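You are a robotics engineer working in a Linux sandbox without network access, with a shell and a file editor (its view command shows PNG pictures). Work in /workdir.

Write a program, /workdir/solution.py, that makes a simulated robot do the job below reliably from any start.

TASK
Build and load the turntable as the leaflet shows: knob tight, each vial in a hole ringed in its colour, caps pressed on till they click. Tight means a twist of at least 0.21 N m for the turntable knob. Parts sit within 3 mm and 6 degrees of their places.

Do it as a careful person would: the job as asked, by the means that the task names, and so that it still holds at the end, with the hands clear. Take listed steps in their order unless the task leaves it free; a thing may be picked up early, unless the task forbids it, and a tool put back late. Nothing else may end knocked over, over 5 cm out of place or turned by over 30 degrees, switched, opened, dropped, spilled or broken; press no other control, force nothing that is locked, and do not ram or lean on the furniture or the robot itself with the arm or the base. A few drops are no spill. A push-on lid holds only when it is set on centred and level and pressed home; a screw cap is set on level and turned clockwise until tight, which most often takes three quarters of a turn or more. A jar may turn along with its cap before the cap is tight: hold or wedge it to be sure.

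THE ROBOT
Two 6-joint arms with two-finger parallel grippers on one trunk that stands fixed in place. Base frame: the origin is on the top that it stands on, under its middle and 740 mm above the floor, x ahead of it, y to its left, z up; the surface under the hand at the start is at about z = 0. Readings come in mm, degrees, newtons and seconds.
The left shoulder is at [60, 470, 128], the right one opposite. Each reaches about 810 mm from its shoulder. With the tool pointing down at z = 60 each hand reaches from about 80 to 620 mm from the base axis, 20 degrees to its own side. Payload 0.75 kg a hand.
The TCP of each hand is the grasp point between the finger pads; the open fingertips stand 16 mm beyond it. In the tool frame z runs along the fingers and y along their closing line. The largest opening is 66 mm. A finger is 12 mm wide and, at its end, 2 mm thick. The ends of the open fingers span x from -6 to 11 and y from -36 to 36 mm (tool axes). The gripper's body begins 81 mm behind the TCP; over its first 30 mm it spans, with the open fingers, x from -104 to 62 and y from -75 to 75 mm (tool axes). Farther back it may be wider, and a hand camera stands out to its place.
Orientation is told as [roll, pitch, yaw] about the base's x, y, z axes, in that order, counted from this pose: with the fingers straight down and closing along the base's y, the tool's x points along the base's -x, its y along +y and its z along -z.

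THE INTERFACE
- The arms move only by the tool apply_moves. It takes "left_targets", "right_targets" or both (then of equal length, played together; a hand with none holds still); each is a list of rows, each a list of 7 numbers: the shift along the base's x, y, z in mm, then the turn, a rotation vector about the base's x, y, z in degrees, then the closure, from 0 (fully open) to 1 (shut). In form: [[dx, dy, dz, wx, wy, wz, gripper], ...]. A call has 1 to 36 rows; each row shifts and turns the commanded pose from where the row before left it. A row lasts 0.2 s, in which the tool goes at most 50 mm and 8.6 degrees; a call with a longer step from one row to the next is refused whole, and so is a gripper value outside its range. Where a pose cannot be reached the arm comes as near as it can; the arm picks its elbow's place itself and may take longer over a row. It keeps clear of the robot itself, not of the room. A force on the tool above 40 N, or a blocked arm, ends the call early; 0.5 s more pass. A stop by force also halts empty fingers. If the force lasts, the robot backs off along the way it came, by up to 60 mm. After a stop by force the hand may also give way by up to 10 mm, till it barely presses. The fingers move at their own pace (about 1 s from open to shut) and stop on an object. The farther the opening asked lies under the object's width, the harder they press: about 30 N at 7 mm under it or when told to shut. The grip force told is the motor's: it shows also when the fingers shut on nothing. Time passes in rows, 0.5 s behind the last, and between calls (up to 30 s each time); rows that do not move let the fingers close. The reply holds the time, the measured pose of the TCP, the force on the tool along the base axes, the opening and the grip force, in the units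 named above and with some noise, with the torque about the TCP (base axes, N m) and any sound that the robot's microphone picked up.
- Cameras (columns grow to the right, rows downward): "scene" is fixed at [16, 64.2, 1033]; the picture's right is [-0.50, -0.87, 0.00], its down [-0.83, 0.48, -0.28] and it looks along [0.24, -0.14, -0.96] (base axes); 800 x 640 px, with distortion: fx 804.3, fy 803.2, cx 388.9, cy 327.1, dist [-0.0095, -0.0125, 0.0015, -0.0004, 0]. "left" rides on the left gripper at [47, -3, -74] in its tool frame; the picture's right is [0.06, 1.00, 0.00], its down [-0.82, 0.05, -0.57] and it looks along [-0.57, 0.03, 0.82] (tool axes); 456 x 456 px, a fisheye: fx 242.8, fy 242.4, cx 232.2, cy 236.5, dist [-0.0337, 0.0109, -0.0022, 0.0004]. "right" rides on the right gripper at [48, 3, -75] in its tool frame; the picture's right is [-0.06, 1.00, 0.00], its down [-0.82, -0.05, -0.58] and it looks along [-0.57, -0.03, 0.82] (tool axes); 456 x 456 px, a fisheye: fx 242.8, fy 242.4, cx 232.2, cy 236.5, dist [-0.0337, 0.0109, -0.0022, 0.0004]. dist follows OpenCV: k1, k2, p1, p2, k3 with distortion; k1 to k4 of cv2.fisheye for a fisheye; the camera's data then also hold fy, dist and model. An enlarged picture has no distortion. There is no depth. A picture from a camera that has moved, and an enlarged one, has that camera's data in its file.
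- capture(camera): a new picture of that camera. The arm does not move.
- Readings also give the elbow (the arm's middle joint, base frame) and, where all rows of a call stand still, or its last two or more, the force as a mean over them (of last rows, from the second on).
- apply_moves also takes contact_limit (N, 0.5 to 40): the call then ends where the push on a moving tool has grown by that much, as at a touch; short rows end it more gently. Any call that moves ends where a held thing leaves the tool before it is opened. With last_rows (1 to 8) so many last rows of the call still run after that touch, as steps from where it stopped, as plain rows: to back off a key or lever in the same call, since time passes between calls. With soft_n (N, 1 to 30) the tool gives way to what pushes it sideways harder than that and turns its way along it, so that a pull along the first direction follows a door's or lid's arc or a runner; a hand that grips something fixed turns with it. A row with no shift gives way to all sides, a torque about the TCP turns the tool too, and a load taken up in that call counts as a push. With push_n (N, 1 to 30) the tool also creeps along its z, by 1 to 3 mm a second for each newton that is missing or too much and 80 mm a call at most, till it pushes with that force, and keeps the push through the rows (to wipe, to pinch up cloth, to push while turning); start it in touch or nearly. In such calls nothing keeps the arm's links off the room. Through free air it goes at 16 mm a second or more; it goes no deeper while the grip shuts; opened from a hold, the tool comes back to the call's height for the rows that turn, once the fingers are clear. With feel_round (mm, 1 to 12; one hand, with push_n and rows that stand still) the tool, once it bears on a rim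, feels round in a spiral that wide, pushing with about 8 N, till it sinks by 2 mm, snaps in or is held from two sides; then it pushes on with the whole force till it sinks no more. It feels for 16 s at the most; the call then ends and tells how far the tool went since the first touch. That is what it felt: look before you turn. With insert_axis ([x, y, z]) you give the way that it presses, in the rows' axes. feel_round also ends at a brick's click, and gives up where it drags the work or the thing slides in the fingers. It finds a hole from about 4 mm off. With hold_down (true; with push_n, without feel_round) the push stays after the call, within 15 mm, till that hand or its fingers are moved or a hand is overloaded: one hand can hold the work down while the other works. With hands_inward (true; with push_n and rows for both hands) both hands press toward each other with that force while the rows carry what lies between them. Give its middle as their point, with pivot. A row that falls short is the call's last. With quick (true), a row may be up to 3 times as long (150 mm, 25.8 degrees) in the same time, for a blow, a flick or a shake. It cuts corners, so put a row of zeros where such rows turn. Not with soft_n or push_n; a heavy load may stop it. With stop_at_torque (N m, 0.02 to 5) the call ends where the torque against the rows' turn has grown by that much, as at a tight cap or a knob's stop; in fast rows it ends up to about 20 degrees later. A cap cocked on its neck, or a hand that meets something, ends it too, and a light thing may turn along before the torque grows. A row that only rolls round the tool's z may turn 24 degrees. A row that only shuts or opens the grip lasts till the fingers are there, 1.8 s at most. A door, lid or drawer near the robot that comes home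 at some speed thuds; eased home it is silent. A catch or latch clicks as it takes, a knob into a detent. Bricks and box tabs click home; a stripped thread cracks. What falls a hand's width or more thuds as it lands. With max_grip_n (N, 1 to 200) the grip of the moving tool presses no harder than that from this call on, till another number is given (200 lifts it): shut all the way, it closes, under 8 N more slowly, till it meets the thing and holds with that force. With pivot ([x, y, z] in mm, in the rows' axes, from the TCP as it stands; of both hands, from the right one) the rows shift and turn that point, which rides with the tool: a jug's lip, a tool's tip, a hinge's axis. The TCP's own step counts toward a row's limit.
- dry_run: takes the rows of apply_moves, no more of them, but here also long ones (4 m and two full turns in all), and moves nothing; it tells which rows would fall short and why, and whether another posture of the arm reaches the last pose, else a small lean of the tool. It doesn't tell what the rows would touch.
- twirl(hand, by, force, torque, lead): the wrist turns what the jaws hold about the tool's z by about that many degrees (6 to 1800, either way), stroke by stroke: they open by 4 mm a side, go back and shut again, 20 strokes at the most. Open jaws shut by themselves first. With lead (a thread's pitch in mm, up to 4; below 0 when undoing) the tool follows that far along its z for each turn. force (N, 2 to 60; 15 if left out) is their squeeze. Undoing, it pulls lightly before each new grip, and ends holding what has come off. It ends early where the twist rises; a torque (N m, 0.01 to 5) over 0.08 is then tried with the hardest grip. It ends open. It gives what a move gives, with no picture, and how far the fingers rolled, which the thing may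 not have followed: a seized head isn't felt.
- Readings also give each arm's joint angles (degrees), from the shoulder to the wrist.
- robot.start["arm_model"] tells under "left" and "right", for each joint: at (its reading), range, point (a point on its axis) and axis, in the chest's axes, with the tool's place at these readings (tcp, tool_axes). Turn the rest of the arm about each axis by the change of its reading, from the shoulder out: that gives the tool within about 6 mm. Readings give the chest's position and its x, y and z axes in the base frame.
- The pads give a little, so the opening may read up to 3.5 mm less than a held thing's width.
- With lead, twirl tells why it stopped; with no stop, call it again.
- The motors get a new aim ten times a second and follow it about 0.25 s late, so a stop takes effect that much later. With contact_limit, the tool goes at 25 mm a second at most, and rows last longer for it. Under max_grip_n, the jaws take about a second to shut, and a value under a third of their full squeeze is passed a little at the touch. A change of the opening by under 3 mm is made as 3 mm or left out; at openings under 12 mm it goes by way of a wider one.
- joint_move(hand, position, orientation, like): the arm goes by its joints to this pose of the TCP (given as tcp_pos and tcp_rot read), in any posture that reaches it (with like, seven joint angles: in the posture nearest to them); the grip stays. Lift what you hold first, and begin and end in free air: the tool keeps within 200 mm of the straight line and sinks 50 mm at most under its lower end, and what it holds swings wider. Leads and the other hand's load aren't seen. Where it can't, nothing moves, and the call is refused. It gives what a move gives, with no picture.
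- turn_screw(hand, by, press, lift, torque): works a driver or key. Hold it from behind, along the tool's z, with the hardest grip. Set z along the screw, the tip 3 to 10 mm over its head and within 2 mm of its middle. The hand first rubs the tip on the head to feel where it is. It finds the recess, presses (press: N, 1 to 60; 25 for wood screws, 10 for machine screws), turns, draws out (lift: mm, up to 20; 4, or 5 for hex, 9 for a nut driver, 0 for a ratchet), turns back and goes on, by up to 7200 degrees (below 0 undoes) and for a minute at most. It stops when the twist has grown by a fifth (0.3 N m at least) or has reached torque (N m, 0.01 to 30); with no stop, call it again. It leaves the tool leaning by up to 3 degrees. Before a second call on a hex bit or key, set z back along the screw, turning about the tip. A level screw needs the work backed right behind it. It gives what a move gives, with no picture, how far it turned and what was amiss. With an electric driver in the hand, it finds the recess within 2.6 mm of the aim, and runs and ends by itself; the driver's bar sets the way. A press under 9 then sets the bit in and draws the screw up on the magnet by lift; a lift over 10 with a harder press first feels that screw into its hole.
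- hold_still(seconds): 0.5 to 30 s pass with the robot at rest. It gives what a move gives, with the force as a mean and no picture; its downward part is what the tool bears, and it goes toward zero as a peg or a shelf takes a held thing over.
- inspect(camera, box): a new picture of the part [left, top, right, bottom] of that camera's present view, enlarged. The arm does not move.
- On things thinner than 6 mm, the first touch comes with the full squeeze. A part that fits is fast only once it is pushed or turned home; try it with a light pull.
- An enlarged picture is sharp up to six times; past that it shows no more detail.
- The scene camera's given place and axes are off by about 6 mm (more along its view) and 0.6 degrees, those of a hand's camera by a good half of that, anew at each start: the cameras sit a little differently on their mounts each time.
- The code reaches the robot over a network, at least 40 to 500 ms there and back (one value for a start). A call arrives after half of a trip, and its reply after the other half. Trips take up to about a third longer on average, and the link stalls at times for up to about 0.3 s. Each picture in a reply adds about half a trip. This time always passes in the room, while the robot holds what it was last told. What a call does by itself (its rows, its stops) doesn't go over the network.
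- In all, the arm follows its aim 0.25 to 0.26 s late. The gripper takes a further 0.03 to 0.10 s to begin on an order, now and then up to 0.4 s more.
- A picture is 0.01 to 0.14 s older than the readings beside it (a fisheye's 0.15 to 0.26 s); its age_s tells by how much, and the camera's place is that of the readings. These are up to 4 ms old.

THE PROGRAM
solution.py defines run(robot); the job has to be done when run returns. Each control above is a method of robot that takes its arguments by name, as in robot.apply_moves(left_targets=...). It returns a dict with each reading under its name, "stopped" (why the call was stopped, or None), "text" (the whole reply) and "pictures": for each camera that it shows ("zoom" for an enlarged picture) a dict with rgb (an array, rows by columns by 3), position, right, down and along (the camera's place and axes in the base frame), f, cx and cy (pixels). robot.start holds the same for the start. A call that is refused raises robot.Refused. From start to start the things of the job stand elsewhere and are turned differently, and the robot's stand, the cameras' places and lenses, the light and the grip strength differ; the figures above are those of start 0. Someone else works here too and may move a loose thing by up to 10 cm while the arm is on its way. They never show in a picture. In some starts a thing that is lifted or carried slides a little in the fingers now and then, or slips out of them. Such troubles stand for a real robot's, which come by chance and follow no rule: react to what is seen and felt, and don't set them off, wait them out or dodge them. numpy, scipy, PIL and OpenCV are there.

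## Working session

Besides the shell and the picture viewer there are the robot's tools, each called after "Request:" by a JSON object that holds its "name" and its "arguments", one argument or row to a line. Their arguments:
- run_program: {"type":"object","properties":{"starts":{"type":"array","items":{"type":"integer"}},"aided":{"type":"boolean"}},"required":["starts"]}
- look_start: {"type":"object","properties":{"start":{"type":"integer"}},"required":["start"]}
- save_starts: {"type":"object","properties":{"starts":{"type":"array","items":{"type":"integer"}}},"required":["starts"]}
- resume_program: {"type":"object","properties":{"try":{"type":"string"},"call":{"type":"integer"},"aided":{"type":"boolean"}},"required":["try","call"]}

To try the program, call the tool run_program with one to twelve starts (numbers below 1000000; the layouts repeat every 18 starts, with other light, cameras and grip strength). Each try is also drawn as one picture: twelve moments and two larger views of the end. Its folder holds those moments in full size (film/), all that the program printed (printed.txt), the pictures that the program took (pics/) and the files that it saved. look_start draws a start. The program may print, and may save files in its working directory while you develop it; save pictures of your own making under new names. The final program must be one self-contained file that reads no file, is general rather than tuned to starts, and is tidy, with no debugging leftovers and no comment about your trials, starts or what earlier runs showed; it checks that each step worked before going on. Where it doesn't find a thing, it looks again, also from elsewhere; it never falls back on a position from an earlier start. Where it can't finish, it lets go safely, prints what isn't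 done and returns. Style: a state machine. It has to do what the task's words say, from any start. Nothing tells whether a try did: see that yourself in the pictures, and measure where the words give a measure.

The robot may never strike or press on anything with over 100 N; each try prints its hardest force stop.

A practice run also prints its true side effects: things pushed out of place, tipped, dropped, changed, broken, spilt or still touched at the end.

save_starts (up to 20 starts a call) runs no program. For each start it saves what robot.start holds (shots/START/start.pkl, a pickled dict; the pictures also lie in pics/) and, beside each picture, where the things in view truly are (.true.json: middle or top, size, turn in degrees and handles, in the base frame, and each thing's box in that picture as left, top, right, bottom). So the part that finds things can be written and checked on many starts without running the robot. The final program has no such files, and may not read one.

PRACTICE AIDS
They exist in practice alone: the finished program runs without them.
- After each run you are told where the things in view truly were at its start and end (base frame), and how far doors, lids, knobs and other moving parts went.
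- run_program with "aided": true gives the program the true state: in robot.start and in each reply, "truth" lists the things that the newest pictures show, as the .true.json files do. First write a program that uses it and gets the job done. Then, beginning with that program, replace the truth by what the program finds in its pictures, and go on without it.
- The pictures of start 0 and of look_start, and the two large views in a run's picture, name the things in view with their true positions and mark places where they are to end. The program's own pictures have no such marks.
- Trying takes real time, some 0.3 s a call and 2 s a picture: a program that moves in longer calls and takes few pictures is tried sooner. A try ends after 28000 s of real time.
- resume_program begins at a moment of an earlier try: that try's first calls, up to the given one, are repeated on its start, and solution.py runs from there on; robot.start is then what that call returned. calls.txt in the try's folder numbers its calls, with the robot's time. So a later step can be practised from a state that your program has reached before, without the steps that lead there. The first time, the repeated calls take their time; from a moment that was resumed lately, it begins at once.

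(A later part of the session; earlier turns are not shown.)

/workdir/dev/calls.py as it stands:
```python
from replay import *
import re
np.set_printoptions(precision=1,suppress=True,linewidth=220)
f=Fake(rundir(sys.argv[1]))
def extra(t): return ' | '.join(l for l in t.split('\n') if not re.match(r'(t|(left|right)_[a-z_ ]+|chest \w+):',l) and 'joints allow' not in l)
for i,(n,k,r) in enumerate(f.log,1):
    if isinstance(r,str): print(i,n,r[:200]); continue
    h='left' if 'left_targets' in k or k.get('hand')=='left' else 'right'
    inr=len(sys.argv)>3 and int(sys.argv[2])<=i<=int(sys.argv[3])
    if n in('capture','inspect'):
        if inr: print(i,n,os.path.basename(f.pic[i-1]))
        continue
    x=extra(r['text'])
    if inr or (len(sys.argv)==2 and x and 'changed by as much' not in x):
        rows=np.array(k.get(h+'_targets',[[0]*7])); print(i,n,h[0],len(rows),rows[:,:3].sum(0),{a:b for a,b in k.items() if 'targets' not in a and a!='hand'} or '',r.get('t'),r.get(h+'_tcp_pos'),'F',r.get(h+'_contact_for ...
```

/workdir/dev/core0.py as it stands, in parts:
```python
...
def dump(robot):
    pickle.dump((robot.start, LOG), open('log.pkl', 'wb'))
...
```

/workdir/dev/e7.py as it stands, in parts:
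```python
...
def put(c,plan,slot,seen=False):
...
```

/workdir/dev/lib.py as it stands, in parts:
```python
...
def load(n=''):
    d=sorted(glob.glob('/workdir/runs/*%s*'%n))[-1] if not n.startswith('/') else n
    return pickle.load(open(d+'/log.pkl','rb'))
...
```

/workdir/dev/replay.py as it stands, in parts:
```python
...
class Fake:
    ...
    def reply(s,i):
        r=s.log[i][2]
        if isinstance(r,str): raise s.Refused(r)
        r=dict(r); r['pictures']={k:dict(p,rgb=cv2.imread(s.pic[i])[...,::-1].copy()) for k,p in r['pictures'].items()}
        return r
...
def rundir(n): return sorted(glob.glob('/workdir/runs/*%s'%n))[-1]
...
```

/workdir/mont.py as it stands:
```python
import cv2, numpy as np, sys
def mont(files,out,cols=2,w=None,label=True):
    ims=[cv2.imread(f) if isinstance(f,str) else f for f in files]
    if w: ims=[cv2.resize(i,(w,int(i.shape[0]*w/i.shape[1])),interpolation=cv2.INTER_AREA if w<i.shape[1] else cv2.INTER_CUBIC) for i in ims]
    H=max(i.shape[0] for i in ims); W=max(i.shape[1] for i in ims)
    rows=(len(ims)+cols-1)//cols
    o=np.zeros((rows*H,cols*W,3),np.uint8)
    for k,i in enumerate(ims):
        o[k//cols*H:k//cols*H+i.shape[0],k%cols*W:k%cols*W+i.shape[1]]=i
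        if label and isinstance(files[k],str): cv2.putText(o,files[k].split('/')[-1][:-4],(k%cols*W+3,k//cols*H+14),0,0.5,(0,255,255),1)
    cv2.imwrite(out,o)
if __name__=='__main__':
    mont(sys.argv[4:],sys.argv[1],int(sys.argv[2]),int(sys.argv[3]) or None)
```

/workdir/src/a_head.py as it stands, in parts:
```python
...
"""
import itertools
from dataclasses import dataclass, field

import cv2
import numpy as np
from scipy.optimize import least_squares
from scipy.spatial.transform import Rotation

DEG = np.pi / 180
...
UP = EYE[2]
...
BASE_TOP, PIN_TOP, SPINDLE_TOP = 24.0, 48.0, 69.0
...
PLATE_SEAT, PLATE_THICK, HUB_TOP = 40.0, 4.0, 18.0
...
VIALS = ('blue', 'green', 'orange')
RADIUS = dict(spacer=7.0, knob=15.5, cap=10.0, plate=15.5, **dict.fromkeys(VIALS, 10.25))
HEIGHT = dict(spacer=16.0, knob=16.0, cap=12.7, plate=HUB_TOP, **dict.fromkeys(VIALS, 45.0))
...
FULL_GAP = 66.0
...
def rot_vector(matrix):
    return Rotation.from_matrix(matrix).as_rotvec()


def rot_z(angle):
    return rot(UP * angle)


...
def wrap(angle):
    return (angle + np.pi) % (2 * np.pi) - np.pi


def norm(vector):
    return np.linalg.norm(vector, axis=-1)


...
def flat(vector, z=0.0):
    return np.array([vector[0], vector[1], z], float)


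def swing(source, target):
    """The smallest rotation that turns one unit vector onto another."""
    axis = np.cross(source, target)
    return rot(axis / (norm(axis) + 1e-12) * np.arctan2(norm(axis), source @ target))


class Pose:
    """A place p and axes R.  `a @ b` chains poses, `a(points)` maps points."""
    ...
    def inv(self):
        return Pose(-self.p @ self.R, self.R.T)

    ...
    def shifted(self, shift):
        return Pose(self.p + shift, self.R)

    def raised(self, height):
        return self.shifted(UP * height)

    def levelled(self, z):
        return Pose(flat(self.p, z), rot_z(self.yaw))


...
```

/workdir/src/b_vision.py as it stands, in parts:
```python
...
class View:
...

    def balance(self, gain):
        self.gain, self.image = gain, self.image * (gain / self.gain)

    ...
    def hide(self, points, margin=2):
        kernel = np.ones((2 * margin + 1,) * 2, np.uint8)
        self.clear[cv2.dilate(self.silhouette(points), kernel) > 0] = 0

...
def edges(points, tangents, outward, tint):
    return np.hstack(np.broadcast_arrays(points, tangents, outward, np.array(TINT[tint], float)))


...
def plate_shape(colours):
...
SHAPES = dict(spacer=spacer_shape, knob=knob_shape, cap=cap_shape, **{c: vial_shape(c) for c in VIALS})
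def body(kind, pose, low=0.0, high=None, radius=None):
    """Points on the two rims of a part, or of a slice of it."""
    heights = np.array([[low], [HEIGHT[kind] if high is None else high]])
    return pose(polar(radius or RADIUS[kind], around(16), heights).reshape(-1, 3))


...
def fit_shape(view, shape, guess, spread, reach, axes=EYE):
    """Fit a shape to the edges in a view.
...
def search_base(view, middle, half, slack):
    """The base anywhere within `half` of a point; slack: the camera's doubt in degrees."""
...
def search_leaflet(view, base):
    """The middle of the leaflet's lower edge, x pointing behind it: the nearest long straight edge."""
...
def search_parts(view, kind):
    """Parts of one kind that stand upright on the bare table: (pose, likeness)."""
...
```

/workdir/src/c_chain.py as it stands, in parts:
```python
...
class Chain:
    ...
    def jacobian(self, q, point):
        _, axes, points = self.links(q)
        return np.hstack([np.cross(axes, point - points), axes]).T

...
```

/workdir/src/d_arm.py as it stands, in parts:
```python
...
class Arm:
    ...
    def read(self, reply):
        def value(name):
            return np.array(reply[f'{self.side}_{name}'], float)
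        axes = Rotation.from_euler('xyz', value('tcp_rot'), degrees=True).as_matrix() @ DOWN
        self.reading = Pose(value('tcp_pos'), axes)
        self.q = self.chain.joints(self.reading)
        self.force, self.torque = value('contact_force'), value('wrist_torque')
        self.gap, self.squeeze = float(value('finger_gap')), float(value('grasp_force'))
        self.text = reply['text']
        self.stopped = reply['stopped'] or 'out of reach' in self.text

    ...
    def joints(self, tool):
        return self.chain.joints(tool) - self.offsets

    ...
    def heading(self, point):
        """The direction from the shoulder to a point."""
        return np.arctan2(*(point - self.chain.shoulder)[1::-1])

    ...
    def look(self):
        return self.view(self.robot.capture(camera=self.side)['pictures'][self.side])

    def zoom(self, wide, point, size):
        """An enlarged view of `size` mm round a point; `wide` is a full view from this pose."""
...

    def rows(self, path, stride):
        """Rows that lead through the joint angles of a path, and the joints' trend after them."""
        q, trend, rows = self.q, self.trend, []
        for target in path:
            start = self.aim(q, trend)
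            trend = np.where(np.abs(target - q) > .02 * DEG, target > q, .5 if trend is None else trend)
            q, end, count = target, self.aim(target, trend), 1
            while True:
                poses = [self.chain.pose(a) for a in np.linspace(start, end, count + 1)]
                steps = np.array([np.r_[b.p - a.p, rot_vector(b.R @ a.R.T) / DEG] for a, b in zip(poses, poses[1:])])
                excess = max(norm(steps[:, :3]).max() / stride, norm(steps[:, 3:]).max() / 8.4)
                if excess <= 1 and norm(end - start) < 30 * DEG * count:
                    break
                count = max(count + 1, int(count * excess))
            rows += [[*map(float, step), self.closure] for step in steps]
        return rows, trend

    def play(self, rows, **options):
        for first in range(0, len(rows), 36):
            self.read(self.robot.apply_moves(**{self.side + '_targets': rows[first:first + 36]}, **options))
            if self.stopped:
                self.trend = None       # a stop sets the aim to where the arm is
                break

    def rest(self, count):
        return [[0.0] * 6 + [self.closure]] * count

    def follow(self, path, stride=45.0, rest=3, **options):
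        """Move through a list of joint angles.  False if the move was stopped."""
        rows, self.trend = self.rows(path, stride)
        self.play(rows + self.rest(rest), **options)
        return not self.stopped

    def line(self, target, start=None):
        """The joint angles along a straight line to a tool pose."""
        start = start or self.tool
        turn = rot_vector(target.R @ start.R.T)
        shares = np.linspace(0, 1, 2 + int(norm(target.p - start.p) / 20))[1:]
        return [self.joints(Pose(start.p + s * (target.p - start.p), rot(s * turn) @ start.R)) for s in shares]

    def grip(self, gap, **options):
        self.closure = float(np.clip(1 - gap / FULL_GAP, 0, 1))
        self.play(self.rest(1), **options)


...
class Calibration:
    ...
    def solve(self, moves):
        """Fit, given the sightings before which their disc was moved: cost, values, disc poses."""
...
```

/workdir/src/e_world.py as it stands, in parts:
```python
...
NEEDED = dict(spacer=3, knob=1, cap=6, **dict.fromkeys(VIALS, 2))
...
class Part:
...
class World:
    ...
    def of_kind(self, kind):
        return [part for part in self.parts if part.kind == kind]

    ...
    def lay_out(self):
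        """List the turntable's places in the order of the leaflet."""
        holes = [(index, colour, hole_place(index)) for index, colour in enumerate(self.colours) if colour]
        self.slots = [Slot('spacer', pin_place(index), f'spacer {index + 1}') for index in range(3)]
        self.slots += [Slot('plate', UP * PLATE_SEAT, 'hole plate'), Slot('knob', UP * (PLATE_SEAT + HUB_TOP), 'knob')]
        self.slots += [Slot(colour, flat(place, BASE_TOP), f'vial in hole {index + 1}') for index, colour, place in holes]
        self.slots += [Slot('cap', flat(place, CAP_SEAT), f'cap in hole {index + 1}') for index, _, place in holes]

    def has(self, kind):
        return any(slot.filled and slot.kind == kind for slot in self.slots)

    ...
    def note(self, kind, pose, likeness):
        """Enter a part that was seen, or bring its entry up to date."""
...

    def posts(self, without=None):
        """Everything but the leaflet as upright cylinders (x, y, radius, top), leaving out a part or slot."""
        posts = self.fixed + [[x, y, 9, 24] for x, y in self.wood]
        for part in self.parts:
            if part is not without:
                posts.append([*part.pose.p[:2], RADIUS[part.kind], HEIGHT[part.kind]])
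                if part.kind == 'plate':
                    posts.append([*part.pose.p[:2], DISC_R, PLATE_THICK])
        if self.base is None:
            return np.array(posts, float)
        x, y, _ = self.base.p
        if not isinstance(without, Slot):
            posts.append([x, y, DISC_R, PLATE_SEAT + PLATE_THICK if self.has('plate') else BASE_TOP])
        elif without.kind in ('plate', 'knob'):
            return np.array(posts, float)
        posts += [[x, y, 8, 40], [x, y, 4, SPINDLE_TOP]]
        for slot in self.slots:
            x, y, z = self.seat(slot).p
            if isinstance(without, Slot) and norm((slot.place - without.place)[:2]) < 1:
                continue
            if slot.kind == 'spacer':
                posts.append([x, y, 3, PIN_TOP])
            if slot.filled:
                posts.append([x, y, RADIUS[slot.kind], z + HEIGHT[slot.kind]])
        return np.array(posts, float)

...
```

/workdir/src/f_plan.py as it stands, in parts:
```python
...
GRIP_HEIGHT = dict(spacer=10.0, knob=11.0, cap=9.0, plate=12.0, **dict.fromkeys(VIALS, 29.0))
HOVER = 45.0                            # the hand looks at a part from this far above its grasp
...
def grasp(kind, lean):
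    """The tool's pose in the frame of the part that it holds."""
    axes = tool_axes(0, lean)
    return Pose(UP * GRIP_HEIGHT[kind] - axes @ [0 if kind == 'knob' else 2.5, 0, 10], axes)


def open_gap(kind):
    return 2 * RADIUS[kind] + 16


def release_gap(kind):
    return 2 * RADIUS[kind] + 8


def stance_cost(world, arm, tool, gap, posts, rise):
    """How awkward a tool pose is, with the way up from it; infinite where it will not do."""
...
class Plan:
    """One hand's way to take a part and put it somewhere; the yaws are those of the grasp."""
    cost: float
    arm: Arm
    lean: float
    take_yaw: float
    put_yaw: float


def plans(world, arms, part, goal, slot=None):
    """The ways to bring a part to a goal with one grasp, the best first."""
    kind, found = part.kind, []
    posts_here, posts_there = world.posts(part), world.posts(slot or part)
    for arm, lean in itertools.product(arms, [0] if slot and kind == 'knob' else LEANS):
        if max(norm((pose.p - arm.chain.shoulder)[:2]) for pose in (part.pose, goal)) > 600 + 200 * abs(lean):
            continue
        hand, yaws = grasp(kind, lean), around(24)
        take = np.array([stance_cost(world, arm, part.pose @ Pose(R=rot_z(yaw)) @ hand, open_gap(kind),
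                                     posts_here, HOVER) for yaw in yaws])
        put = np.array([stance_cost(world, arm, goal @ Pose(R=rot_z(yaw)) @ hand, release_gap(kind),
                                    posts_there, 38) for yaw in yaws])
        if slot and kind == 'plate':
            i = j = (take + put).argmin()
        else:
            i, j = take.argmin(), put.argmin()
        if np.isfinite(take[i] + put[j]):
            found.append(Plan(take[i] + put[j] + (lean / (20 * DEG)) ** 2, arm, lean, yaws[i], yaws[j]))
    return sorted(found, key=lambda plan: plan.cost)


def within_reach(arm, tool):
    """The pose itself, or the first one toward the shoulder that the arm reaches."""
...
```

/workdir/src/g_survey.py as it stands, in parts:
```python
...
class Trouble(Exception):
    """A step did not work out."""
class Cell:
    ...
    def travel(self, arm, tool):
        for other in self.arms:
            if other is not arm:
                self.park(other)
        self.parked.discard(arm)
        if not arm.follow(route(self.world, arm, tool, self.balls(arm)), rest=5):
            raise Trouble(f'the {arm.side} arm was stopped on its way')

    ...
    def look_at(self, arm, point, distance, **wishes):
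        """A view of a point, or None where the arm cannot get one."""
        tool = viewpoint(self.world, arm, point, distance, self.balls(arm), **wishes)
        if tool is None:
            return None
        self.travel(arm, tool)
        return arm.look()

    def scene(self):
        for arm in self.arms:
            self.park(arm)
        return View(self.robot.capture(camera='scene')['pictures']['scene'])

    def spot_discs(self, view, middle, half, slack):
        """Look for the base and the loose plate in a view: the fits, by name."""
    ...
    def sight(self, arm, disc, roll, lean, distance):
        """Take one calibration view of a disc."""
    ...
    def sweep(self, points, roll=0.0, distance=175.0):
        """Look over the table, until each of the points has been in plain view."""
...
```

```bash
cd /workdir && cut -c1-700 runs/013_start3/dbg.txt | tail -22; echo; cut -c1-200 runs/013_start0/dbg.txt | tail -9; cd dev; python3 calls.py 013_start0 130 138 | cut -c1-400; python3 calls.py 013_start3 160 178 | cut -c1-600;  python3 - <<'E'
from replay import *
ims=[cv2.imread(p) for p in Fake(rundir('013_start3')).pics[-7:]+Fake(rundir('013_start0')).pics[-1:]]
mont(ims,'../v/a.png',4,340)
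E
```

```text
[150] locate knob [0.17 0.65 2.18] 0.6 80
[153] take error [0.49 1.32 0.76] False [-0.40 -1.10  1.40]
[154] take error [ 0.64 -1.16 -0.17] False [-0.10  2.00  0.80]
[155] take error [-0.93  1.03 -0.33] False [-0.20 -2.60 -1.40]
[156] gripped 30.4 33.0 [-1.55  0.00 20.96]
[157] lifted 30.4 33.2 [-0.30  0.40 -1.50] 
[159] turntable [-0.64  0.23  1.31] [-0.13  0.25  0.10] 0.94 256
[161] turntable [-0.60  0.02  0.22] [ 0.10  0.18 -0.12] 0.91 188
[162] hold [-1.36  0.22  0.57] [0.43 1.11 0.00] 0.65 72
[162] align [ 1.59 -0.90] 2.34 14.33
[163] align [ 0.53 -0.12] 0.06 5.25
[164] align [-1.41 -1.35] 0.35 6.13
[165] align [1.44 0.17] 0.47 6.69
[166] align [-0.05  0.09] 0.16 7.66
[167] entry [-0.08  0.05  8.46] stopped in row 11 (left hand): the force on the tool changed by as much as was asked; the commanded pose now lies on the row's line, as far along as the tool got [ 0.80 -2.00  4.10] stopped in row 11 (left hand): the force on the tool changed by as much as was asked; the commanded pose now lies on the row's line, as far along as the tool got
[168] seat [-0.12  0.01  8.46] False [-2.00  0.80  4.60] 
[170] twirl [ 0.16  0.62 -0.73] False [-0.90  1.50 -1.10] [-0.08 -0.01 -0.02]  fingers rolled: 880.0 strokes: 6
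[171] turntable [ 0.88 -0.97  0.25] [-0.26 -0.07  0.05] 0.96 214
[172] twirl [-1.54  0.30 -7.11] False [ 0.50 -2.50  0.30] [-0.01  0.03 -0.02]  fingers rolled: 481.0 strokes: 5
[173] turntable [ 0.74 -0.59  0.27] [-0.22 -0.19 -1.26] 0.94 208
[175] left False 
[178] turntable [ 1.14 -1.81  0.10] [ 0.12  0.06 -1.07] 0.79 274

[125] feel [-0.22  0.16 -0.07] stopped in row 4 (left hand): it sank and bears again, or is held from two sides; the commanded pose is now the measured one [-1.10  1.20 -1.10] stopped in row 4 (left h
[127] left False 
[127] == hole plate left 10.0 0.89 [366.78 208.98   0.00]
[129] turntable [-0.17 -0.40 -1.10] [-0.07 -0.11 -0.10] 0.97 146
[131] locate plate [-0.01  0.25  0.41] 0.92 261
[134] take error [-1.36  1.02 -0.06] False [-1.10  0.70  1.50]
[135] take error [ 0.36 -0.78 -0.57] False [-0.20 -0.80  3.50]
[136] gripped 28.2 30.4 [ 5.39  0.00 21.08]
[137] lifted 28.2 29.9 [ 0.50 -0.30 -3.40] 
130 apply_moves l 19 [   6.5  224.5 -107.8]  260.6 [360.6, 214.5, 61.4] F [2.8, -2.6, -0.2] 66.0 
131 capture 160_left.png
132 apply_moves l 3 [ -2.3   1.3 -20.9]  262.2 [360.4, 214.4, 49.0] F [0.4, 0.4, 1.2] 47.0 
133 apply_moves l 7 [ -2.4  -0.6 -25.5] {'contact_limit': 8} 264.5 [358.2, 215.7, 23.6] F [1.4, -0.4, 1.2] 47.0 
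134 apply_moves l 7 [ 0.2 -1.1 -5. ] {'contact_limit': 8} 266.6 [357.1, 215.6, 18.6] F [-1.1, 0.7, 1.5] 47.0 
135 apply_moves l 6 [ 1.8 -0.3 -0.1] {'contact_limit': 8} 268.5 [358.6, 213.7, 18.0] F [-0.2, -0.8, 3.5] 46.9 
136 apply_moves l 1 [0. 0. 0.]  269.8 [358.7, 213.6, 18.0] F [1.7, -0.5, 5.6] 28.2 
137 apply_moves l 8 [ 4.5 -1.8 56.5]  272.1 [359.5, 214.2, 64.1] F [0.5, -0.3, -3.4] 28.2 
138 apply_moves l 23 [  -3.7 -222.9   46.2]  275.0 [386.8, 131.1, 149.1] F [-2.2, 1.7, -1.0] 0.0 heard: thud | stopped in row 9 (left hand): the held thing left the tool; the commanded pose is now the measured one
160 apply_moves l 7 [-11.7  13.4 -69.2]  362.3 [277.8, -24.5, 107.6] F [0.2, 0.7, 1.7] 30.4 
161 capture 195_left.png
162 inspect 196_zoom.png
163 apply_moves l 6 [ 2.  -1.3  7.7]  365.6 [278.5, -24.1, 98.5] F [0.7, -2.8, -0.9] 30.4 
164 apply_moves l 6 [1.6 0.4 0. ]  367.6 [280.4, -23.0, 99.4] F [1.7, -4.0, -0.2] 30.4 
165 apply_moves l 6 [-2.4 -1.7  0. ]  369.7 [277.8, -24.4, 99.9] F [0.0, 0.1, -1.3] 30.4 
166 apply_moves l 6 [2.4 0.6 0. ]  371.8 [279.2, -24.4, 100.9] F [0.8, -1.6, -0.2] 30.4 
167 apply_moves l 12 [ -0.4   0.8 -25.1] {'contact_limit': 8} 374.8 [279.1, -24.1, 90.7] F [0.8, -2.0, 4.1] 30.1 stopped in row 11 (left hand): the force on the tool changed by as much as was asked; the commanded pose now lies on the row's line, as far along as the tool got
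168 apply_moves l 4 [ 0.5 -1.2 -1.2] {'contact_limit': 6} 376.5 [279.1, -24.0, 90.7] F [-2.0, 0.8, 4.6] 30.1 
169 inspect 204_zoom.png
170 twirl l 1 [0 0 0] {'by': 1500, 'force': 25, 'torque': 0.3, 'lead': 1.25} 438.7 [279.2, -24.3, 81.5] F [-0.9, 1.5, -1.1] 65.5 fingers rolled: 880.0 | strokes: 6
171 capture 207_left.png
172 twirl l 1 [0 0 0] {'by': 1500, 'force': 25, 'torque': 0.3, 'lead': 1.25} 512.0 [280.4, -23.9, 75.1] F [0.5, -2.5, 0.3] 65.7 fingers rolled: 481.0 | strokes: 5
173 capture 210_left.png
174 apply_moves l 1 [0. 0. 0.]  514.1 [280.1, -22.8, 72.5] F [0.8, -1.7, 1.3] 38.7 
175 apply_moves l 10 [ 0.4 -0.5 64.1]  517.0 [281.4, -23.5, 125.5] F [0.6, -1.7, -2.4] 38.7 
176 apply_moves l 16 [-33.7 482.  104.5]  521.0 [251.7, 456.0, 251.8] F [1.0, -0.6, 1.2] 38.7 
177 apply_moves r 19 [ 63.5 440.  -79.7]  525.7 [313.2, -15.1, 165.4] F [-3.2, -4.6, -0.5] 66.0 
178 capture 215_right.png
```

View /workdir/v/a.png

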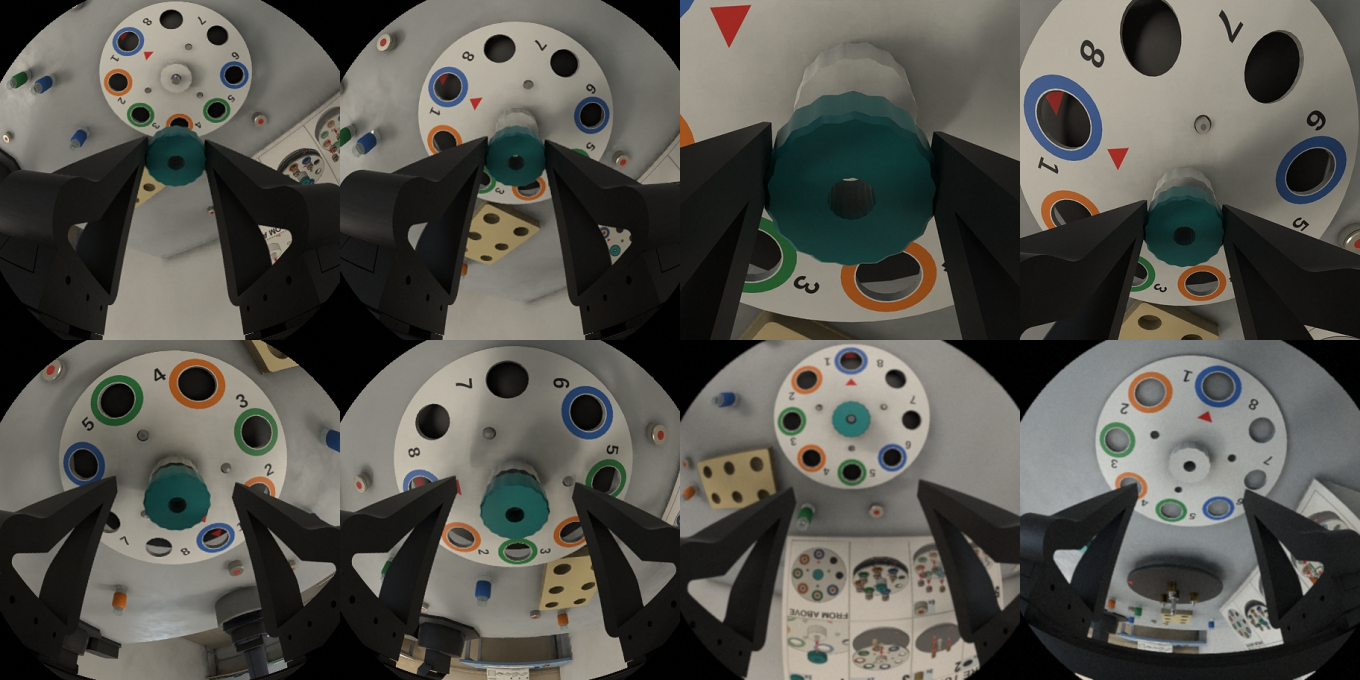

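```bash
cd /workdir/dev; python3 - <<'E'
from replay import *
f=Fake(rundir('013_start3'))
for i in (169,171):
    r=f.log[i][2]; print({k:v for k,v in r.items() if not k.startswith(('right','chest','text'))}); print(r['text'][:60],'...',r['text'][-200:])
E
cat ../runs/013_start3/calls.txt | tail -14; cat ../runs/013_start3/printed.txt | tail -5
```

```text
{'stopped': None, 't': 438.7, 'left_tcp_pos': [279.2, -24.3, 81.5], 'left_tcp_rot': [0.6, 1.8, 142.2], 'left_contact_force': [-0.9, 1.5, -1.1], 'left_mean force': [-0.5, 1.49, -1.27], 'left_wrist_torque': [-0.08, -0.01, -0.02], 'left_finger_gap': 65.5, 'left_grasp_force': 0.1, 'left_joint angles': [66.2, 39.5, 0.0, 58.2, -0.4, 80.3, -151.6], 'left_elbow': [155.9, 253.0, 321.0], 'fingers rolled': 880.0, 'strokes': 6, 'pictures': {}}
t: 438.7
left_tcp_pos: [279.2, -24.3, 81.5]
left_tcp_rot: [0 ... .4, 0.0, 115.3, 0.2, 95.7, -2.5]
right_elbow: [-50.0, -480.1, 412.8]
chest position: [-0.1, 0.1, 127.9]
chest axes: [[1.0, 0.0, 0.0], [0.0, 1.0, 0.0], [0.0, 0.0, 1.0]]
fingers rolled: 880.0
strokes: 6
{'stopped': None, 't': 512.0, 'left_tcp_pos': [280.4, -23.9, 75.1], 'left_tcp_rot': [1.3, -1.4, -99.3], 'left_contact_force': [0.5, -2.5, 0.3], 'left_mean force': [0.98, -2.27, 0.62], 'left_wrist_torque': [-0.01, 0.03, -0.02], 'left_finger_gap': 65.7, 'left_grasp_force': 0.0, 'left_joint angles': [66.1, 39.8, 0.0, 58.9, -0.3, 79.4, -33.2], 'left_elbow': [156.9, 253.0, 320.1], 'fingers rolled': 481.0, 'strokes': 5, 'pictures': {}}
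t: 512.0
left_tcp_pos: [280.4, -23.9, 75.1]
left_tcp_rot: [1 ... .4, 0.0, 115.3, 0.2, 95.7, -2.5]
right_elbow: [-50.0, -480.1, 412.8]
chest position: [-0.1, 0.1, 127.9]
chest axes: [[1.0, 0.0, 0.0], [0.0, 1.0, 0.0], [0.0, 0.0, 1.0]]
fingers rolled: 481.0
strokes: 5
165 369.7 s apply_moves
166 371.8 s apply_moves
167 374.8 s apply_moves
168 376.5 s apply_moves
169 376.9 s inspect
170 438.7 s twirl
171 439.1 s capture
172 512.0 s twirl
173 512.4 s capture
174 514.1 s apply_moves
175 517.0 s apply_moves
176 521.0 s apply_moves
177 525.7 s apply_moves
178 526.1 s capture
calls 178 real 242
```

View /workdir/runs/013_start3/film.png

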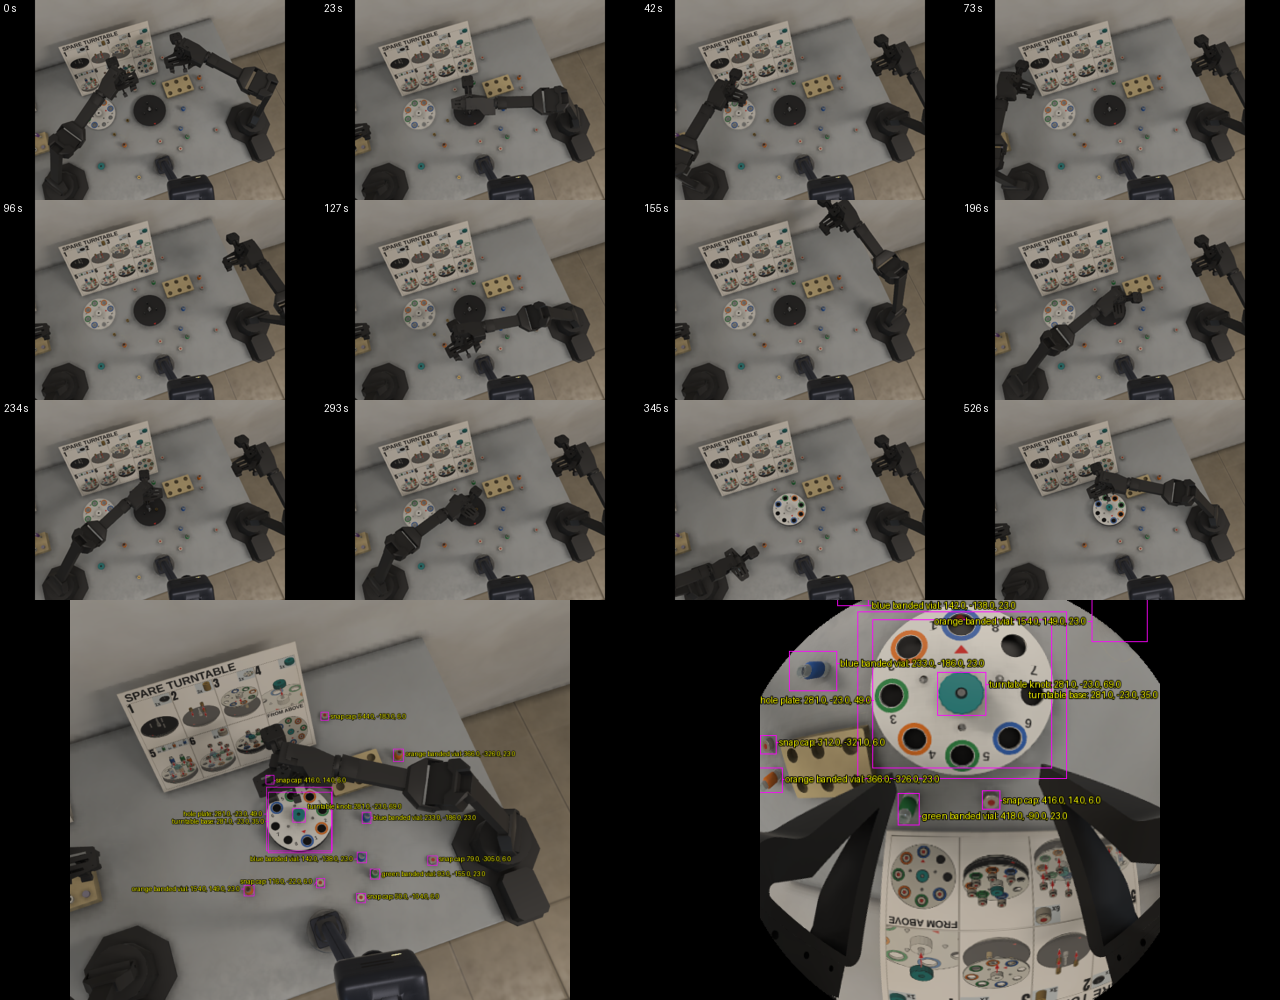

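```bash
cd /workdir && sed -n '/spacer 3/,/hole plate/p' runs/013_start0/dbg.txt | cut -c1-110; python3 - <<'E'
import pickle,numpy as np
s=pickle.load(open('shots/0/start.pkl','rb')); print(s['arm_model']['left']['range'],s['arm_model']['right']['range'])
E
grep -h "take error\|gripped" runs/013_start3/dbg.txt | cut -c1-60 | head -30
```

```text
[104] == spacer 3 left 0.0 0.07 [229.24 151.46  -0.01]
[107] locate spacer [ 0.64 -0.32 -0.39] 0.8 88
[110] take error [-0.00  0.01 -0.22] False [ 0.70 -0.90  2.20]
[111] gripped 12.8 30.1 [ 1.97  0.00 19.02]
[112] lifted 12.8 29.8 [ 0.40  0.70 -1.70] 
[114] turntable [-0.32  0.12 -0.73] [0.17 0.04 0.05] 0.97 146
[116] turntable [ 0.33 -0.17  0.10] [-0.02 -0.03 -0.29] 0.94 94
[117] hold [-0.20  0.72  0.03] [-0.16  0.53 -0.00] 0.84 58
[117] align [-0.63 -2.13] 2.28 15.66
[118] align [0.31 0.70] 0.43 5.74
[119] align [ 1.64 -2.47] 0.57 6.31
[120] align [-1.55  1.82] 0.77 6.63
[121] align [1.09 0.66] 0.26 6.64
[122] align [-0.01 -0.63] 0.58 6.94
[123] entry [-0.58  0.66 23.36] False [-1.90  1.70  0.60] 
[124] seat [ 0.14 -0.04 22.04] stopped in row 3 (left hand): the force on the tool changed by as much as was a
[125] feel [-0.22  0.16 -0.07] stopped in row 4 (left hand): it sank and bears again, or is held from two side
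[127] left False 
[127] == hole plate left 10.0 0.89 [366.78 208.98   0.00]
[[-175.0, 175.0], [-104.0, 70.0], [0.0, 0.0], [2.0, 178.0], [-175.0, 175.0], [-105.0, 126.0], [-175.0, 175.0]] [[-175.0, 175.0], [-104.0, 70.0], [0.0, 0.0], [2.0, 178.0], [-175.0, 175.0], [-105.0, 126.0], [-175.0, 175.0]]
[72] take error [-1.67 -0.98 -0.90] False [ 0.20 -0.80  1.30
[73] take error [-0.39  0.97 -1.19] False [ 1.10 -1.80 -1.00
[74] take error [ 1.21 -0.93  1.45] False [-0.10 -0.20 -2.00
[75] gripped 12.8 33.3 [ 4.84  0.00 21.92]
[93] take error [-0.30 -0.43 -0.39] False [0.70 0.50 1.00]
[94] gripped 12.2 33.1 [ 2.26  0.00 18.80]
[116] take error [ 0.58 -0.31  0.02] False [-0.30 -0.40  1.5
[117] gripped 12.8 33.2 [ 2.16  0.00 19.92]
[137] take error [ 0.91  0.21 -0.04] False [0.50 0.50 2.10]
[138] gripped 29.1 32.9 [ 3.35  0.00 21.47]
[153] take error [0.49 1.32 0.76] False [-0.40 -1.10  1.40]
[154] take error [ 0.64 -1.16 -0.17] False [-0.10  2.00  0.8
[155] take error [-0.93  1.03 -0.33] False [-0.20 -2.60 -1.4
[156] gripped 30.4 33.0 [-1.55  0.00 20.96]
```

```bash
cd /workdir && cat > src/h_skills.py <<'E'
# ---------------------------------------------------------------- taking and putting

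# Height above the table at which the foot of a part first meets what guides it.
ENTRY = dict(spacer=PIN_TOP, plate=SPINDLE_TOP, knob=SPINDLE_TOP, cap=BASE_TOP + 45,
             **dict.fromkeys(VIALS, PLATE_SEAT + PLATE_THICK))
TOUCH = 8.0                             # N; a push that has grown by this much is a contact


@dataclass
class Held:
    arm: Arm
    kind: str
    pose: Pose          # of the part, in the tool frame

    @property
    def place(self):
        return self.arm.tool @ self.pose


class Hands(Cell):
    """What the hands do with the parts."""

    def shape(self, kind):
        return plate_shape(self.world.colours) if kind == 'plate' else SHAPES[kind]

    def locate(self, arm, part):
        """The exact pose of a loose part near where it was last seen, or None."""
        view = arm.look()
        self.note(view)
        if part.kind == 'plate':
            fit = fit_shape(view, self.shape('plate'), part.pose, [9, 9, 1.5, .5, .5, 3], 5)
            dbg('locate plate', fit.pose.p - part.pose.p, fit.share, fit.count)
            return fit.pose if fit.share > .7 else None
        poses = [pose for pose, _ in search_parts(view, part.kind) if norm(pose.p - part.pose.p) < 16]
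        if not poses:
            return None
        close = arm.zoom(view, poses[0]([0, 0, HEIGHT[part.kind] / 2]), 70)
        fit = fit_shape(close, SHAPES[part.kind], poses[0], [3, 3, .8, .3, .3, .01], 1.5)
        dbg('locate', part.kind, fit.pose.p - poses[0].p, fit.share, fit.count)
        return Pose(fit.pose.p) if fit.share > .4 else None

    def settle(self, arm, tool, tolerance):
        """Bring the finger pads gently to a tool pose; False if something is in the way."""
        for attempt in range(5):
            if not arm.follow(arm.line(tool), stride=5, rest=5, contact_limit=TOUCH):
                arm.follow(arm.line(arm.tool.raised(3)), stride=4)
                continue
            error = arm.tool([0, 0, 10]) - tool([0, 0, 10])
            dbg('settle', error)
            if norm(error * [1, 1, .6]) < tolerance + .15 * attempt:
                return True
        return norm(arm.tool.p - tool.p) < 3

    def holds(self, arm, kind):
        return -5 < arm.gap - 2 * RADIUS[kind] < 2.5

    def take(self, plan, part):
        arm, kind = plan.arm, part.kind
        arm.closure = 0.0
        self.travel(arm, (part.pose @ plan.hand).raised(HOVER))
        pose = self.locate(arm, part)
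        if pose is None:
            self.world.lose(part)
            raise Trouble(f'the {kind} is not where it was')
        part.pose = pose.levelled(0)
        tool = pose @ plan.hand
        if np.isinf(stance_cost(self.world, arm, tool, open_gap(kind), self.world.posts(part), HOVER - 15)):
            raise Trouble(f'no room for the hand at the {kind}')
        arm.closure = 1 - open_gap(kind) / FULL_GAP
        arm.follow([arm.joints(tool.raised(HOVER - 12))])
        if not (arm.follow(arm.line(tool.raised(5)), stride=8, contact_limit=TOUCH) and self.settle(arm, tool, 1.1)):
            raise Trouble(f'the hand did not get down to the {kind}')
        arm.grip(0)
        dbg('gripped', arm.gap, arm.squeeze)
        if not self.holds(arm, kind):
            raise Trouble(f'the fingers missed the {kind}')
        hold = arm.tool.inv @ pose
        hold = Pose(hold.p, swing(hold.R[:, 2], hold.R[:, 2] * [1, 0, 1] / norm(hold.R[::2, 2])) @ hold.R)
        hold.p[1] -= hold([0, 0, GRIP_HEIGHT[kind]])[1]
        self.held = Held(arm, kind, hold)
        self.world.parts.remove(part)
        arm.follow(arm.line(arm.tool.raised(HOVER)), stride=20, rest=4)
        self.check_hold()

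    def check_hold(self):
        if not self.holds(self.held.arm, self.held.kind):
            raise Trouble(f'the {self.held.kind} slipped out of the fingers')

    def measure_hold(self, wide):
        """Bring the held part's pose in the hand up to date, as it may have slid."""
        held, arm = self.held, self.held.arm
        guess = held.place
        view = wide if held.kind == 'plate' else arm.zoom(wide, guess([0, 0, HEIGHT[held.kind] / 2]), 60)
        across = arm.tool.R[:, 1]
        axes = np.c_[np.cross(across, guess.R[:, 2]), across, guess.R[:, 2]]
        fit = fit_shape(view, self.shape(held.kind), guess, [2, .7, 2, 1, 5, 2 if held.kind == 'plate' else .01], 2.5, axes)
        dbg('hold', (fit.pose.p - guess.p) @ axes, rot_vector(fit.pose.R @ guess.R.T) @ axes / DEG, fit.share, fit.count)
        if fit.share > .5:
            held.pose = arm.tool.inv @ fit.pose

    def mask(self, view):
        """Hide the parts that stand in the way of the turntable's edges."""
        for slot in self.world.slots:
            if slot.filled and slot.kind != 'plate' and not (slot.kind == 'spacer' and self.world.has('plate')):
                view.hide(body(slot.kind, self.world.seat(slot), low=20 if slot.kind in VIALS else 0), 3)
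        if self.held and self.held.kind != 'plate':
            view.hide(body(self.held.kind, self.held.place), 4)

    def fit_turntable(self, view, reach):
        """The turntable's pose near where it was: from the base's rim, or from the plate once that is on."""
        world, view = self.world, view.copy()
        self.mask(view)
        if world.has('plate'):
            lift = Pose(UP * PLATE_SEAT)
            fit = fit_shape(view, self.shape('plate'), world.base @ lift, [6, 6, 1.5, .4, .4, 3], reach)
            fit.pose = fit.pose @ lift.inv
        else:
            fit = fit_shape(view, base_shape, world.base, [6, 6, 1, .3, .3, 3], reach)
        dbg('turntable', fit.pose.p - world.base.p, rot_vector(fit.pose.R @ world.base.R.T) / DEG, fit.share, fit.count)
        return fit

    def overview(self, arm, axes):
        """Look at the whole turntable, with the hand turned about as it will be for the work."""
        world = self.world
        point = flat(world.base.p, PLATE_SEAT if world.has('plate') else BASE_TOP)
        lean = np.arcsin(axes[:, 2] @ np.cross(axes[:, 1], UP))
        roll = wrap(np.arctan2(-axes[0, 1], axes[1, 1]) - arm.heading(point))
        view = self.look_at(arm, point, 125, roll=roll, lean=lean)
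        world.base = world.base.levelled(0)
        fit = self.fit_turntable(view, 5)
        if fit.share < .6:
            found = search_base(view, world.base.p, 150, 1)
            if not found:
                raise Trouble('turntable lost')
            fit = found
        world.base = fit.pose

    def align(self, arm, goal, drop):
        """Stand so that the shoulder alone, sinking by `drop`, brings the held part's foot to the goal."""
        hold = self.held.pose
        ideal = arm.joints(goal @ hold.inv)
        sink = np.eye(6)[1] / -arm.chain.jacobian(ideal, goal.p)[2, 1]
        for attempt in range(9):
            q = arm.q
            for _ in range(2):
                q = q + sink * ((arm.pose(q) @ hold).p[2] - goal.p[2])
            landing = arm.pose(q) @ hold
            miss, turn = (goal.p - landing.p)[:2], norm(rot_vector(goal.R @ landing.R.T))
            dbg('align', miss, turn / DEG, self.held.place.p[2] - goal.p[2])
            if norm(miss) < .4 + .07 * attempt and turn < 1.2 * DEG or attempt == 8:
                return q + 2 * sink
            if turn > 1.2 * DEG or norm(miss) > 2.5:
                target = ideal - drop * sink
            else:
                target = arm.q.copy()
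                wrist = arm.chain.jacobian(q, landing.p)[:2, 3:5]
                step = np.linalg.solve(wrist, miss)
                target[3:5] += np.where(norm(wrist.T) * np.abs(step) > .22, step, 0)
            arm.follow([target], rest=5, contact_limit=TOUCH)

    def offer(self, plan, slot):
        """Carry the held part to its place, and lower it to where it begins to be guided."""
        world, arm, kind = self.world, plan.arm, slot.kind

        def goal():
            return (world.seat(slot) @ Pose(R=rot_z(plan.spin))).raised(ENTRY[kind] - slot.place[2])
        if kind != 'plate':
            self.overview(arm, (goal() @ self.held.pose.inv).R)
        self.travel(arm, (goal() @ self.held.pose.inv).raised(14))
        wide = arm.look()
        self.measure_hold(wide)
        if kind != 'plate':
            fit = self.fit_turntable(wide, 2)
            if fit.share > .6 and fit.count > 50:
                world.base = fit.pose
        arm.follow([self.align(arm, goal(), 8)], stride=3, contact_limit=TOUCH)
        dbg('entry', self.foot(slot), arm.stopped, arm.force)

    def foot(self, slot):
        """Where the held part stands, counted from its place."""
        return self.world.seat(slot).inv(self.held.place.p)

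    def lower(self, slot, limit=TOUCH):
        """Go straight down until the held part bears on something."""
        arm = self.held.arm
        seated = self.world.seat(slot).raised(-6)
        target = arm.tool.shifted((seated.p - self.held.place.p) * [.5, .5, 1])
        arm.follow(arm.line(target), stride=3, contact_limit=limit)
        dbg('lower', self.foot(slot), arm.stopped, arm.force, arm.heard)
        self.check_hold()

    def feel_in(self, slot, push, width):
        """Press the held part down while feeling round for its way in."""
        arm = self.held.arm
        arm.press(push, feel_round=width)
        dbg('feel', self.foot(slot), arm.stopped, arm.force, arm.heard)
        self.check_hold()

    def let_go(self, arm, kind):
        arm.grip(release_gap(kind))
        self.held = None
        arm.follow(arm.line(within_reach(arm, arm.tool.raised(HOVER))), stride=15)
E
cat > src/i_job.py <<'E'
# ---------------------------------------------------------------- the job, state by state

TABLE = [np.array([x, y, 0.0]) for x in range(-30, 650, 50) for y in range(-560, 420, 50) if x < 480 or y < 250]


class Job(Hands):
    """Each state does one step and returns the next state; None ends the job."""

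    def __init__(self, robot):
        super().__init__(robot)
        self.slot = self.part = self.plan = None

    def survey(self):
        world, (left, right) = self.world, self.arms
        view = self.scene()
        self.spot_discs(view, [300, 50], 300, 1)
        world.leaflet, rough = search_leaflet(view, world.base.p), world.base.p
        if not world.of_kind('plate'):
            world.parts.append(Part('plate', Pose([300, 230, 0])))
        for arm, disc, views in ((right, 'base', ((0, 0, 150), (70, 0, 130), (-70, 15, 130), (20, -19, 140), (-20, 27, 130))),
                                 (left, 'plate', ((0, 0, 150), (70, 0, 130), (-70, 15, 130), (20, -19, 140))),
                                 (left, 'base', ((0, 27, 130),))):
            for roll, lean, distance in views:
                self.sight(arm, disc, roll, lean, distance)
        world.base, world.of_kind('plate')[0].pose = self.calibration.discs['base'], self.calibration.discs['plate']
        if norm(world.base.p - rough) < 25:
            world.leaflet = world.leaflet.shifted(world.base.p - rough)
        self.sweep(TABLE)
        dbg('cal', self.calibration.cost, np.degrees(left.offsets), np.degrees(right.offsets), {k: len(world.of_kind(k)) for k in NEEDED})
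        world.lay_out()
        return self.choose

    def choose(self):
        world = self.world
        self.slot = slot = next((slot for slot in world.slots if not slot.filled), None)
        if slot is None:
            return None
        seat = world.seat(slot)
        for self.part in sorted(world.of_kind(slot.kind), key=lambda part: norm(part.pose.p - seat.p) - 500 * part.likeness):
            for self.plan in plans(world, self.arms, self.part, seat, slot)[:1]:
                dbg('==', slot.name, self.plan.arm.side, self.plan.lean / DEG, self.plan.cost, self.part.pose.p)
                return self.fetch
        return None

    def fetch(self):
        if self.slot.kind == 'plate':
            self.overview(self.plan.arm, (self.world.seat(self.slot) @ self.plan.hand).R)
        self.take(self.plan, self.part)
        return self.place

    def place(self):
        slot, arm = self.slot, self.plan.arm
        self.offer(self.plan, slot)
        if slot.kind == 'cap':
            return self.press_cap
        self.lower(slot)
        if slot.kind == 'knob':
            return self.tighten
        if self.foot(slot)[2] > 3.5:
            self.feel_in(slot, 8, 4)
        self.let_go(arm, slot.kind)
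        slot.filled = True
        return self.choose

    def tighten(self):
        return None

    def press_cap(self):
        return None

    def recover(self):
        return None

    def work(self, state):
        while state:
            dbg('state', state.__name__, self)
            try:
                state = state()
            except Trouble as trouble:
                print(trouble)
                state = self.recover


def run(robot):
    job = Job(robot)
    job.work(job.survey)
E
python3 - <<'E'
def sub(f,a,b):
    s=open(f).read(); assert a in s,(f,a); open(f,'w').write(s.replace(a,b))
sub('src/f_plan.py','''    """One hand's way to take a part and put it somewhere; the yaws are those of the grasp."""
    cost: float
    arm: Arm
    lean: float
    take_yaw: float
    put_yaw: float
''','''    """One hand's way to take a part and put it somewhere."""
    cost: float
    arm: Arm
    lean: float
    hand: Pose          # the tool in the part's frame
    spin: float         # how the part stands turned at its goal
''')
sub('src/f_plan.py','''found.append(Plan(take[i] + put[j] + (lean / (20 * DEG)) ** 2, arm, lean, yaws[i], yaws[j]))''',
'''cost = take[i] + put[j] + (lean / (20 * DEG)) ** 2
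            found.append(Plan(cost, arm, lean, Pose(R=rot_z(yaws[i])) @ hand, yaws[j] - yaws[i]))''')
sub('src/b_vision.py','''    def balance(self, gain):''','''    def copy(self):
        twin = copy(self)
        twin.clear = self.clear.copy()
        return twin

    def balance(self, gain):''')
sub('src/a_head.py','import itertools\nfrom dataclasses import dataclass, field','import itertools\nfrom copy import copy\nfrom dataclasses import dataclass')
sub('src/a_head.py','from scipy.optimize import least_squares\n','')
sub('src/d_arm.py','''        self.text = reply['text']
        self.stopped = reply['stopped'] or 'out of reach' in self.text''','''        self.stopped = reply['stopped'] or 'out of reach' in reply['text']
        self.heard = str(reply.get('heard', ''))''')
sub('src/d_arm.py','''    def grip(self, gap, **options):''','''    def press(self, push, **options):
        """Push straight down with a force."""
        self.play(self.rest(4), push_n=push, insert_axis=[0, 0, -1], **options)
        self.trend = None

    def grip(self, gap, **options):''')
sub('src/e_world.py','''    def posts(self''','''    def lose(self, part):
        self.parts = [other for other in self.parts if other is not part]

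    def posts(self''')
sub('src/d_arm.py','''    def rows(self, path, stride):''','''    def rows(self, path, stride, slack):''')
sub('src/d_arm.py','np.abs(target - q) > .02 * DEG','np.abs(target - q) > slack')
sub('src/d_arm.py','''rest=3, **options):
        """Move through a list of joint angles.  False if the move was stopped."""
        rows, self.trend = self.rows(path, stride)''','''rest=3, slack=.02 * DEG, **options):
        """Move through a list of joint angles.  False if the move was stopped.

        A joint that has less than `slack` to go is not helped over its friction.
        """
        rows, self.trend = self.rows(path, stride, slack)''')
E
cat > dev/harness.py <<'E'

# ---- development harness (not part of the final program)
import pickle as _pk, traceback as _tb, time as _tm, sys as _sys, types as _ty, os as _os, io as _io
np.set_printoptions(precision=1,suppress=True,linewidth=220,floatmode='fixed')
_DBG=[]
class _P(_pk.Pickler):
    def persistent_id(s,o):
        if isinstance(o,_Proxy): return 'robot'
        if isinstance(o,type) and globals().get(o.__name__) is o and o.__module__==Pose.__module__: return o.__name__
class _U(_pk.Unpickler):
    def persistent_load(s,n): return s.robot if n=='robot' else globals()[n]
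def dbg(*a):
    if a[0]=='state':
        if not _Proxy.echo:
            _os.makedirs('snap',exist_ok=True); _P(open('snap/%d_%s.pkl'%(len(_Proxy.log)+_Proxy.first,a[1]),'wb')).dump(a[2])
        a=a[:2]
        if a[1] in('fetch','place','choose'): return
    _DBG.append('[%d] '%(len(_Proxy.log)+_Proxy.first)+' '.join(str(round(x,2)) if isinstance(x,float) else str(x) for x in a).replace('the force on the tool changed by as much as was asked','TOUCH').replace("; the commanded pose now lies on the row's line, as far along as the tool got",'').replace('; the commanded pose is now the measured one','').replace(' (left hand)','').replace(' (right hand)',''))
    if _Proxy.echo: print(_DBG[-1])
def _strip(r):
    r=dict(r); r['pictures']={k:{a:b for a,b in p.items() if a!='rgb'} for k,p in r.get('pictures',{}).items()}; return r
class _Proxy:
    log=[]; echo=False; first=0
    def __init__(s,r): s._r=r; s.start=r.start; s.Refused=r.Refused
    def __getattr__(s,n):
        f=getattr(s._r,n)
        def g(**k):
            try: r=f(**k)
            except s.Refused as e:
                s.log.append((n,k,'REFUSED '+str(e))); raise
            s.log.append((n,k,_strip(r))); return r
        return g
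_run=run
def run(robot):
    p=_Proxy(robot); t=_tm.time()
    try:
        if globals().get('RESUME'):
            u=_U(open(RESUME,'rb')); u.robot=p; job=u.load(); n,name=_os.path.basename(RESUME)[:-4].split('_',1); _Proxy.first=int(n)
            globals().get('resumed',lambda job,name:job.work(getattr(job,name)))(job,name)
        else: _run(p)
    except Exception: print(_tb.format_exc()[-900:])
    finally:
        if not _Proxy.echo:
            _pk.dump((robot.start,p.log),open('calls.pkl','wb')); open('dbg.txt','w').write('\n'.join(_DBG)+'\n')
        print('calls',len(p.log),'real %d'%(_tm.time()-t))
E
python3 - <<'E'
import sys; sys.path.insert(0,'/workdir/dev')
from replay import *
f=Fake(rundir('013_start0')); print({k:v for k,v in f.log[-1][2].items() if not k.startswith(('left','right','chest','text'))})
E
python3 dev/build.py
```

```text
{'stopped': 'stopped in row 9 (left hand): the held thing left the tool; the commanded pose is now the measured one', 't': 275.0, 'heard': 'thud', 'stopped in row 9 (left hand)': 'the held thing left the tool; the commanded pose is now the measured one', 'pictures': {}}
```

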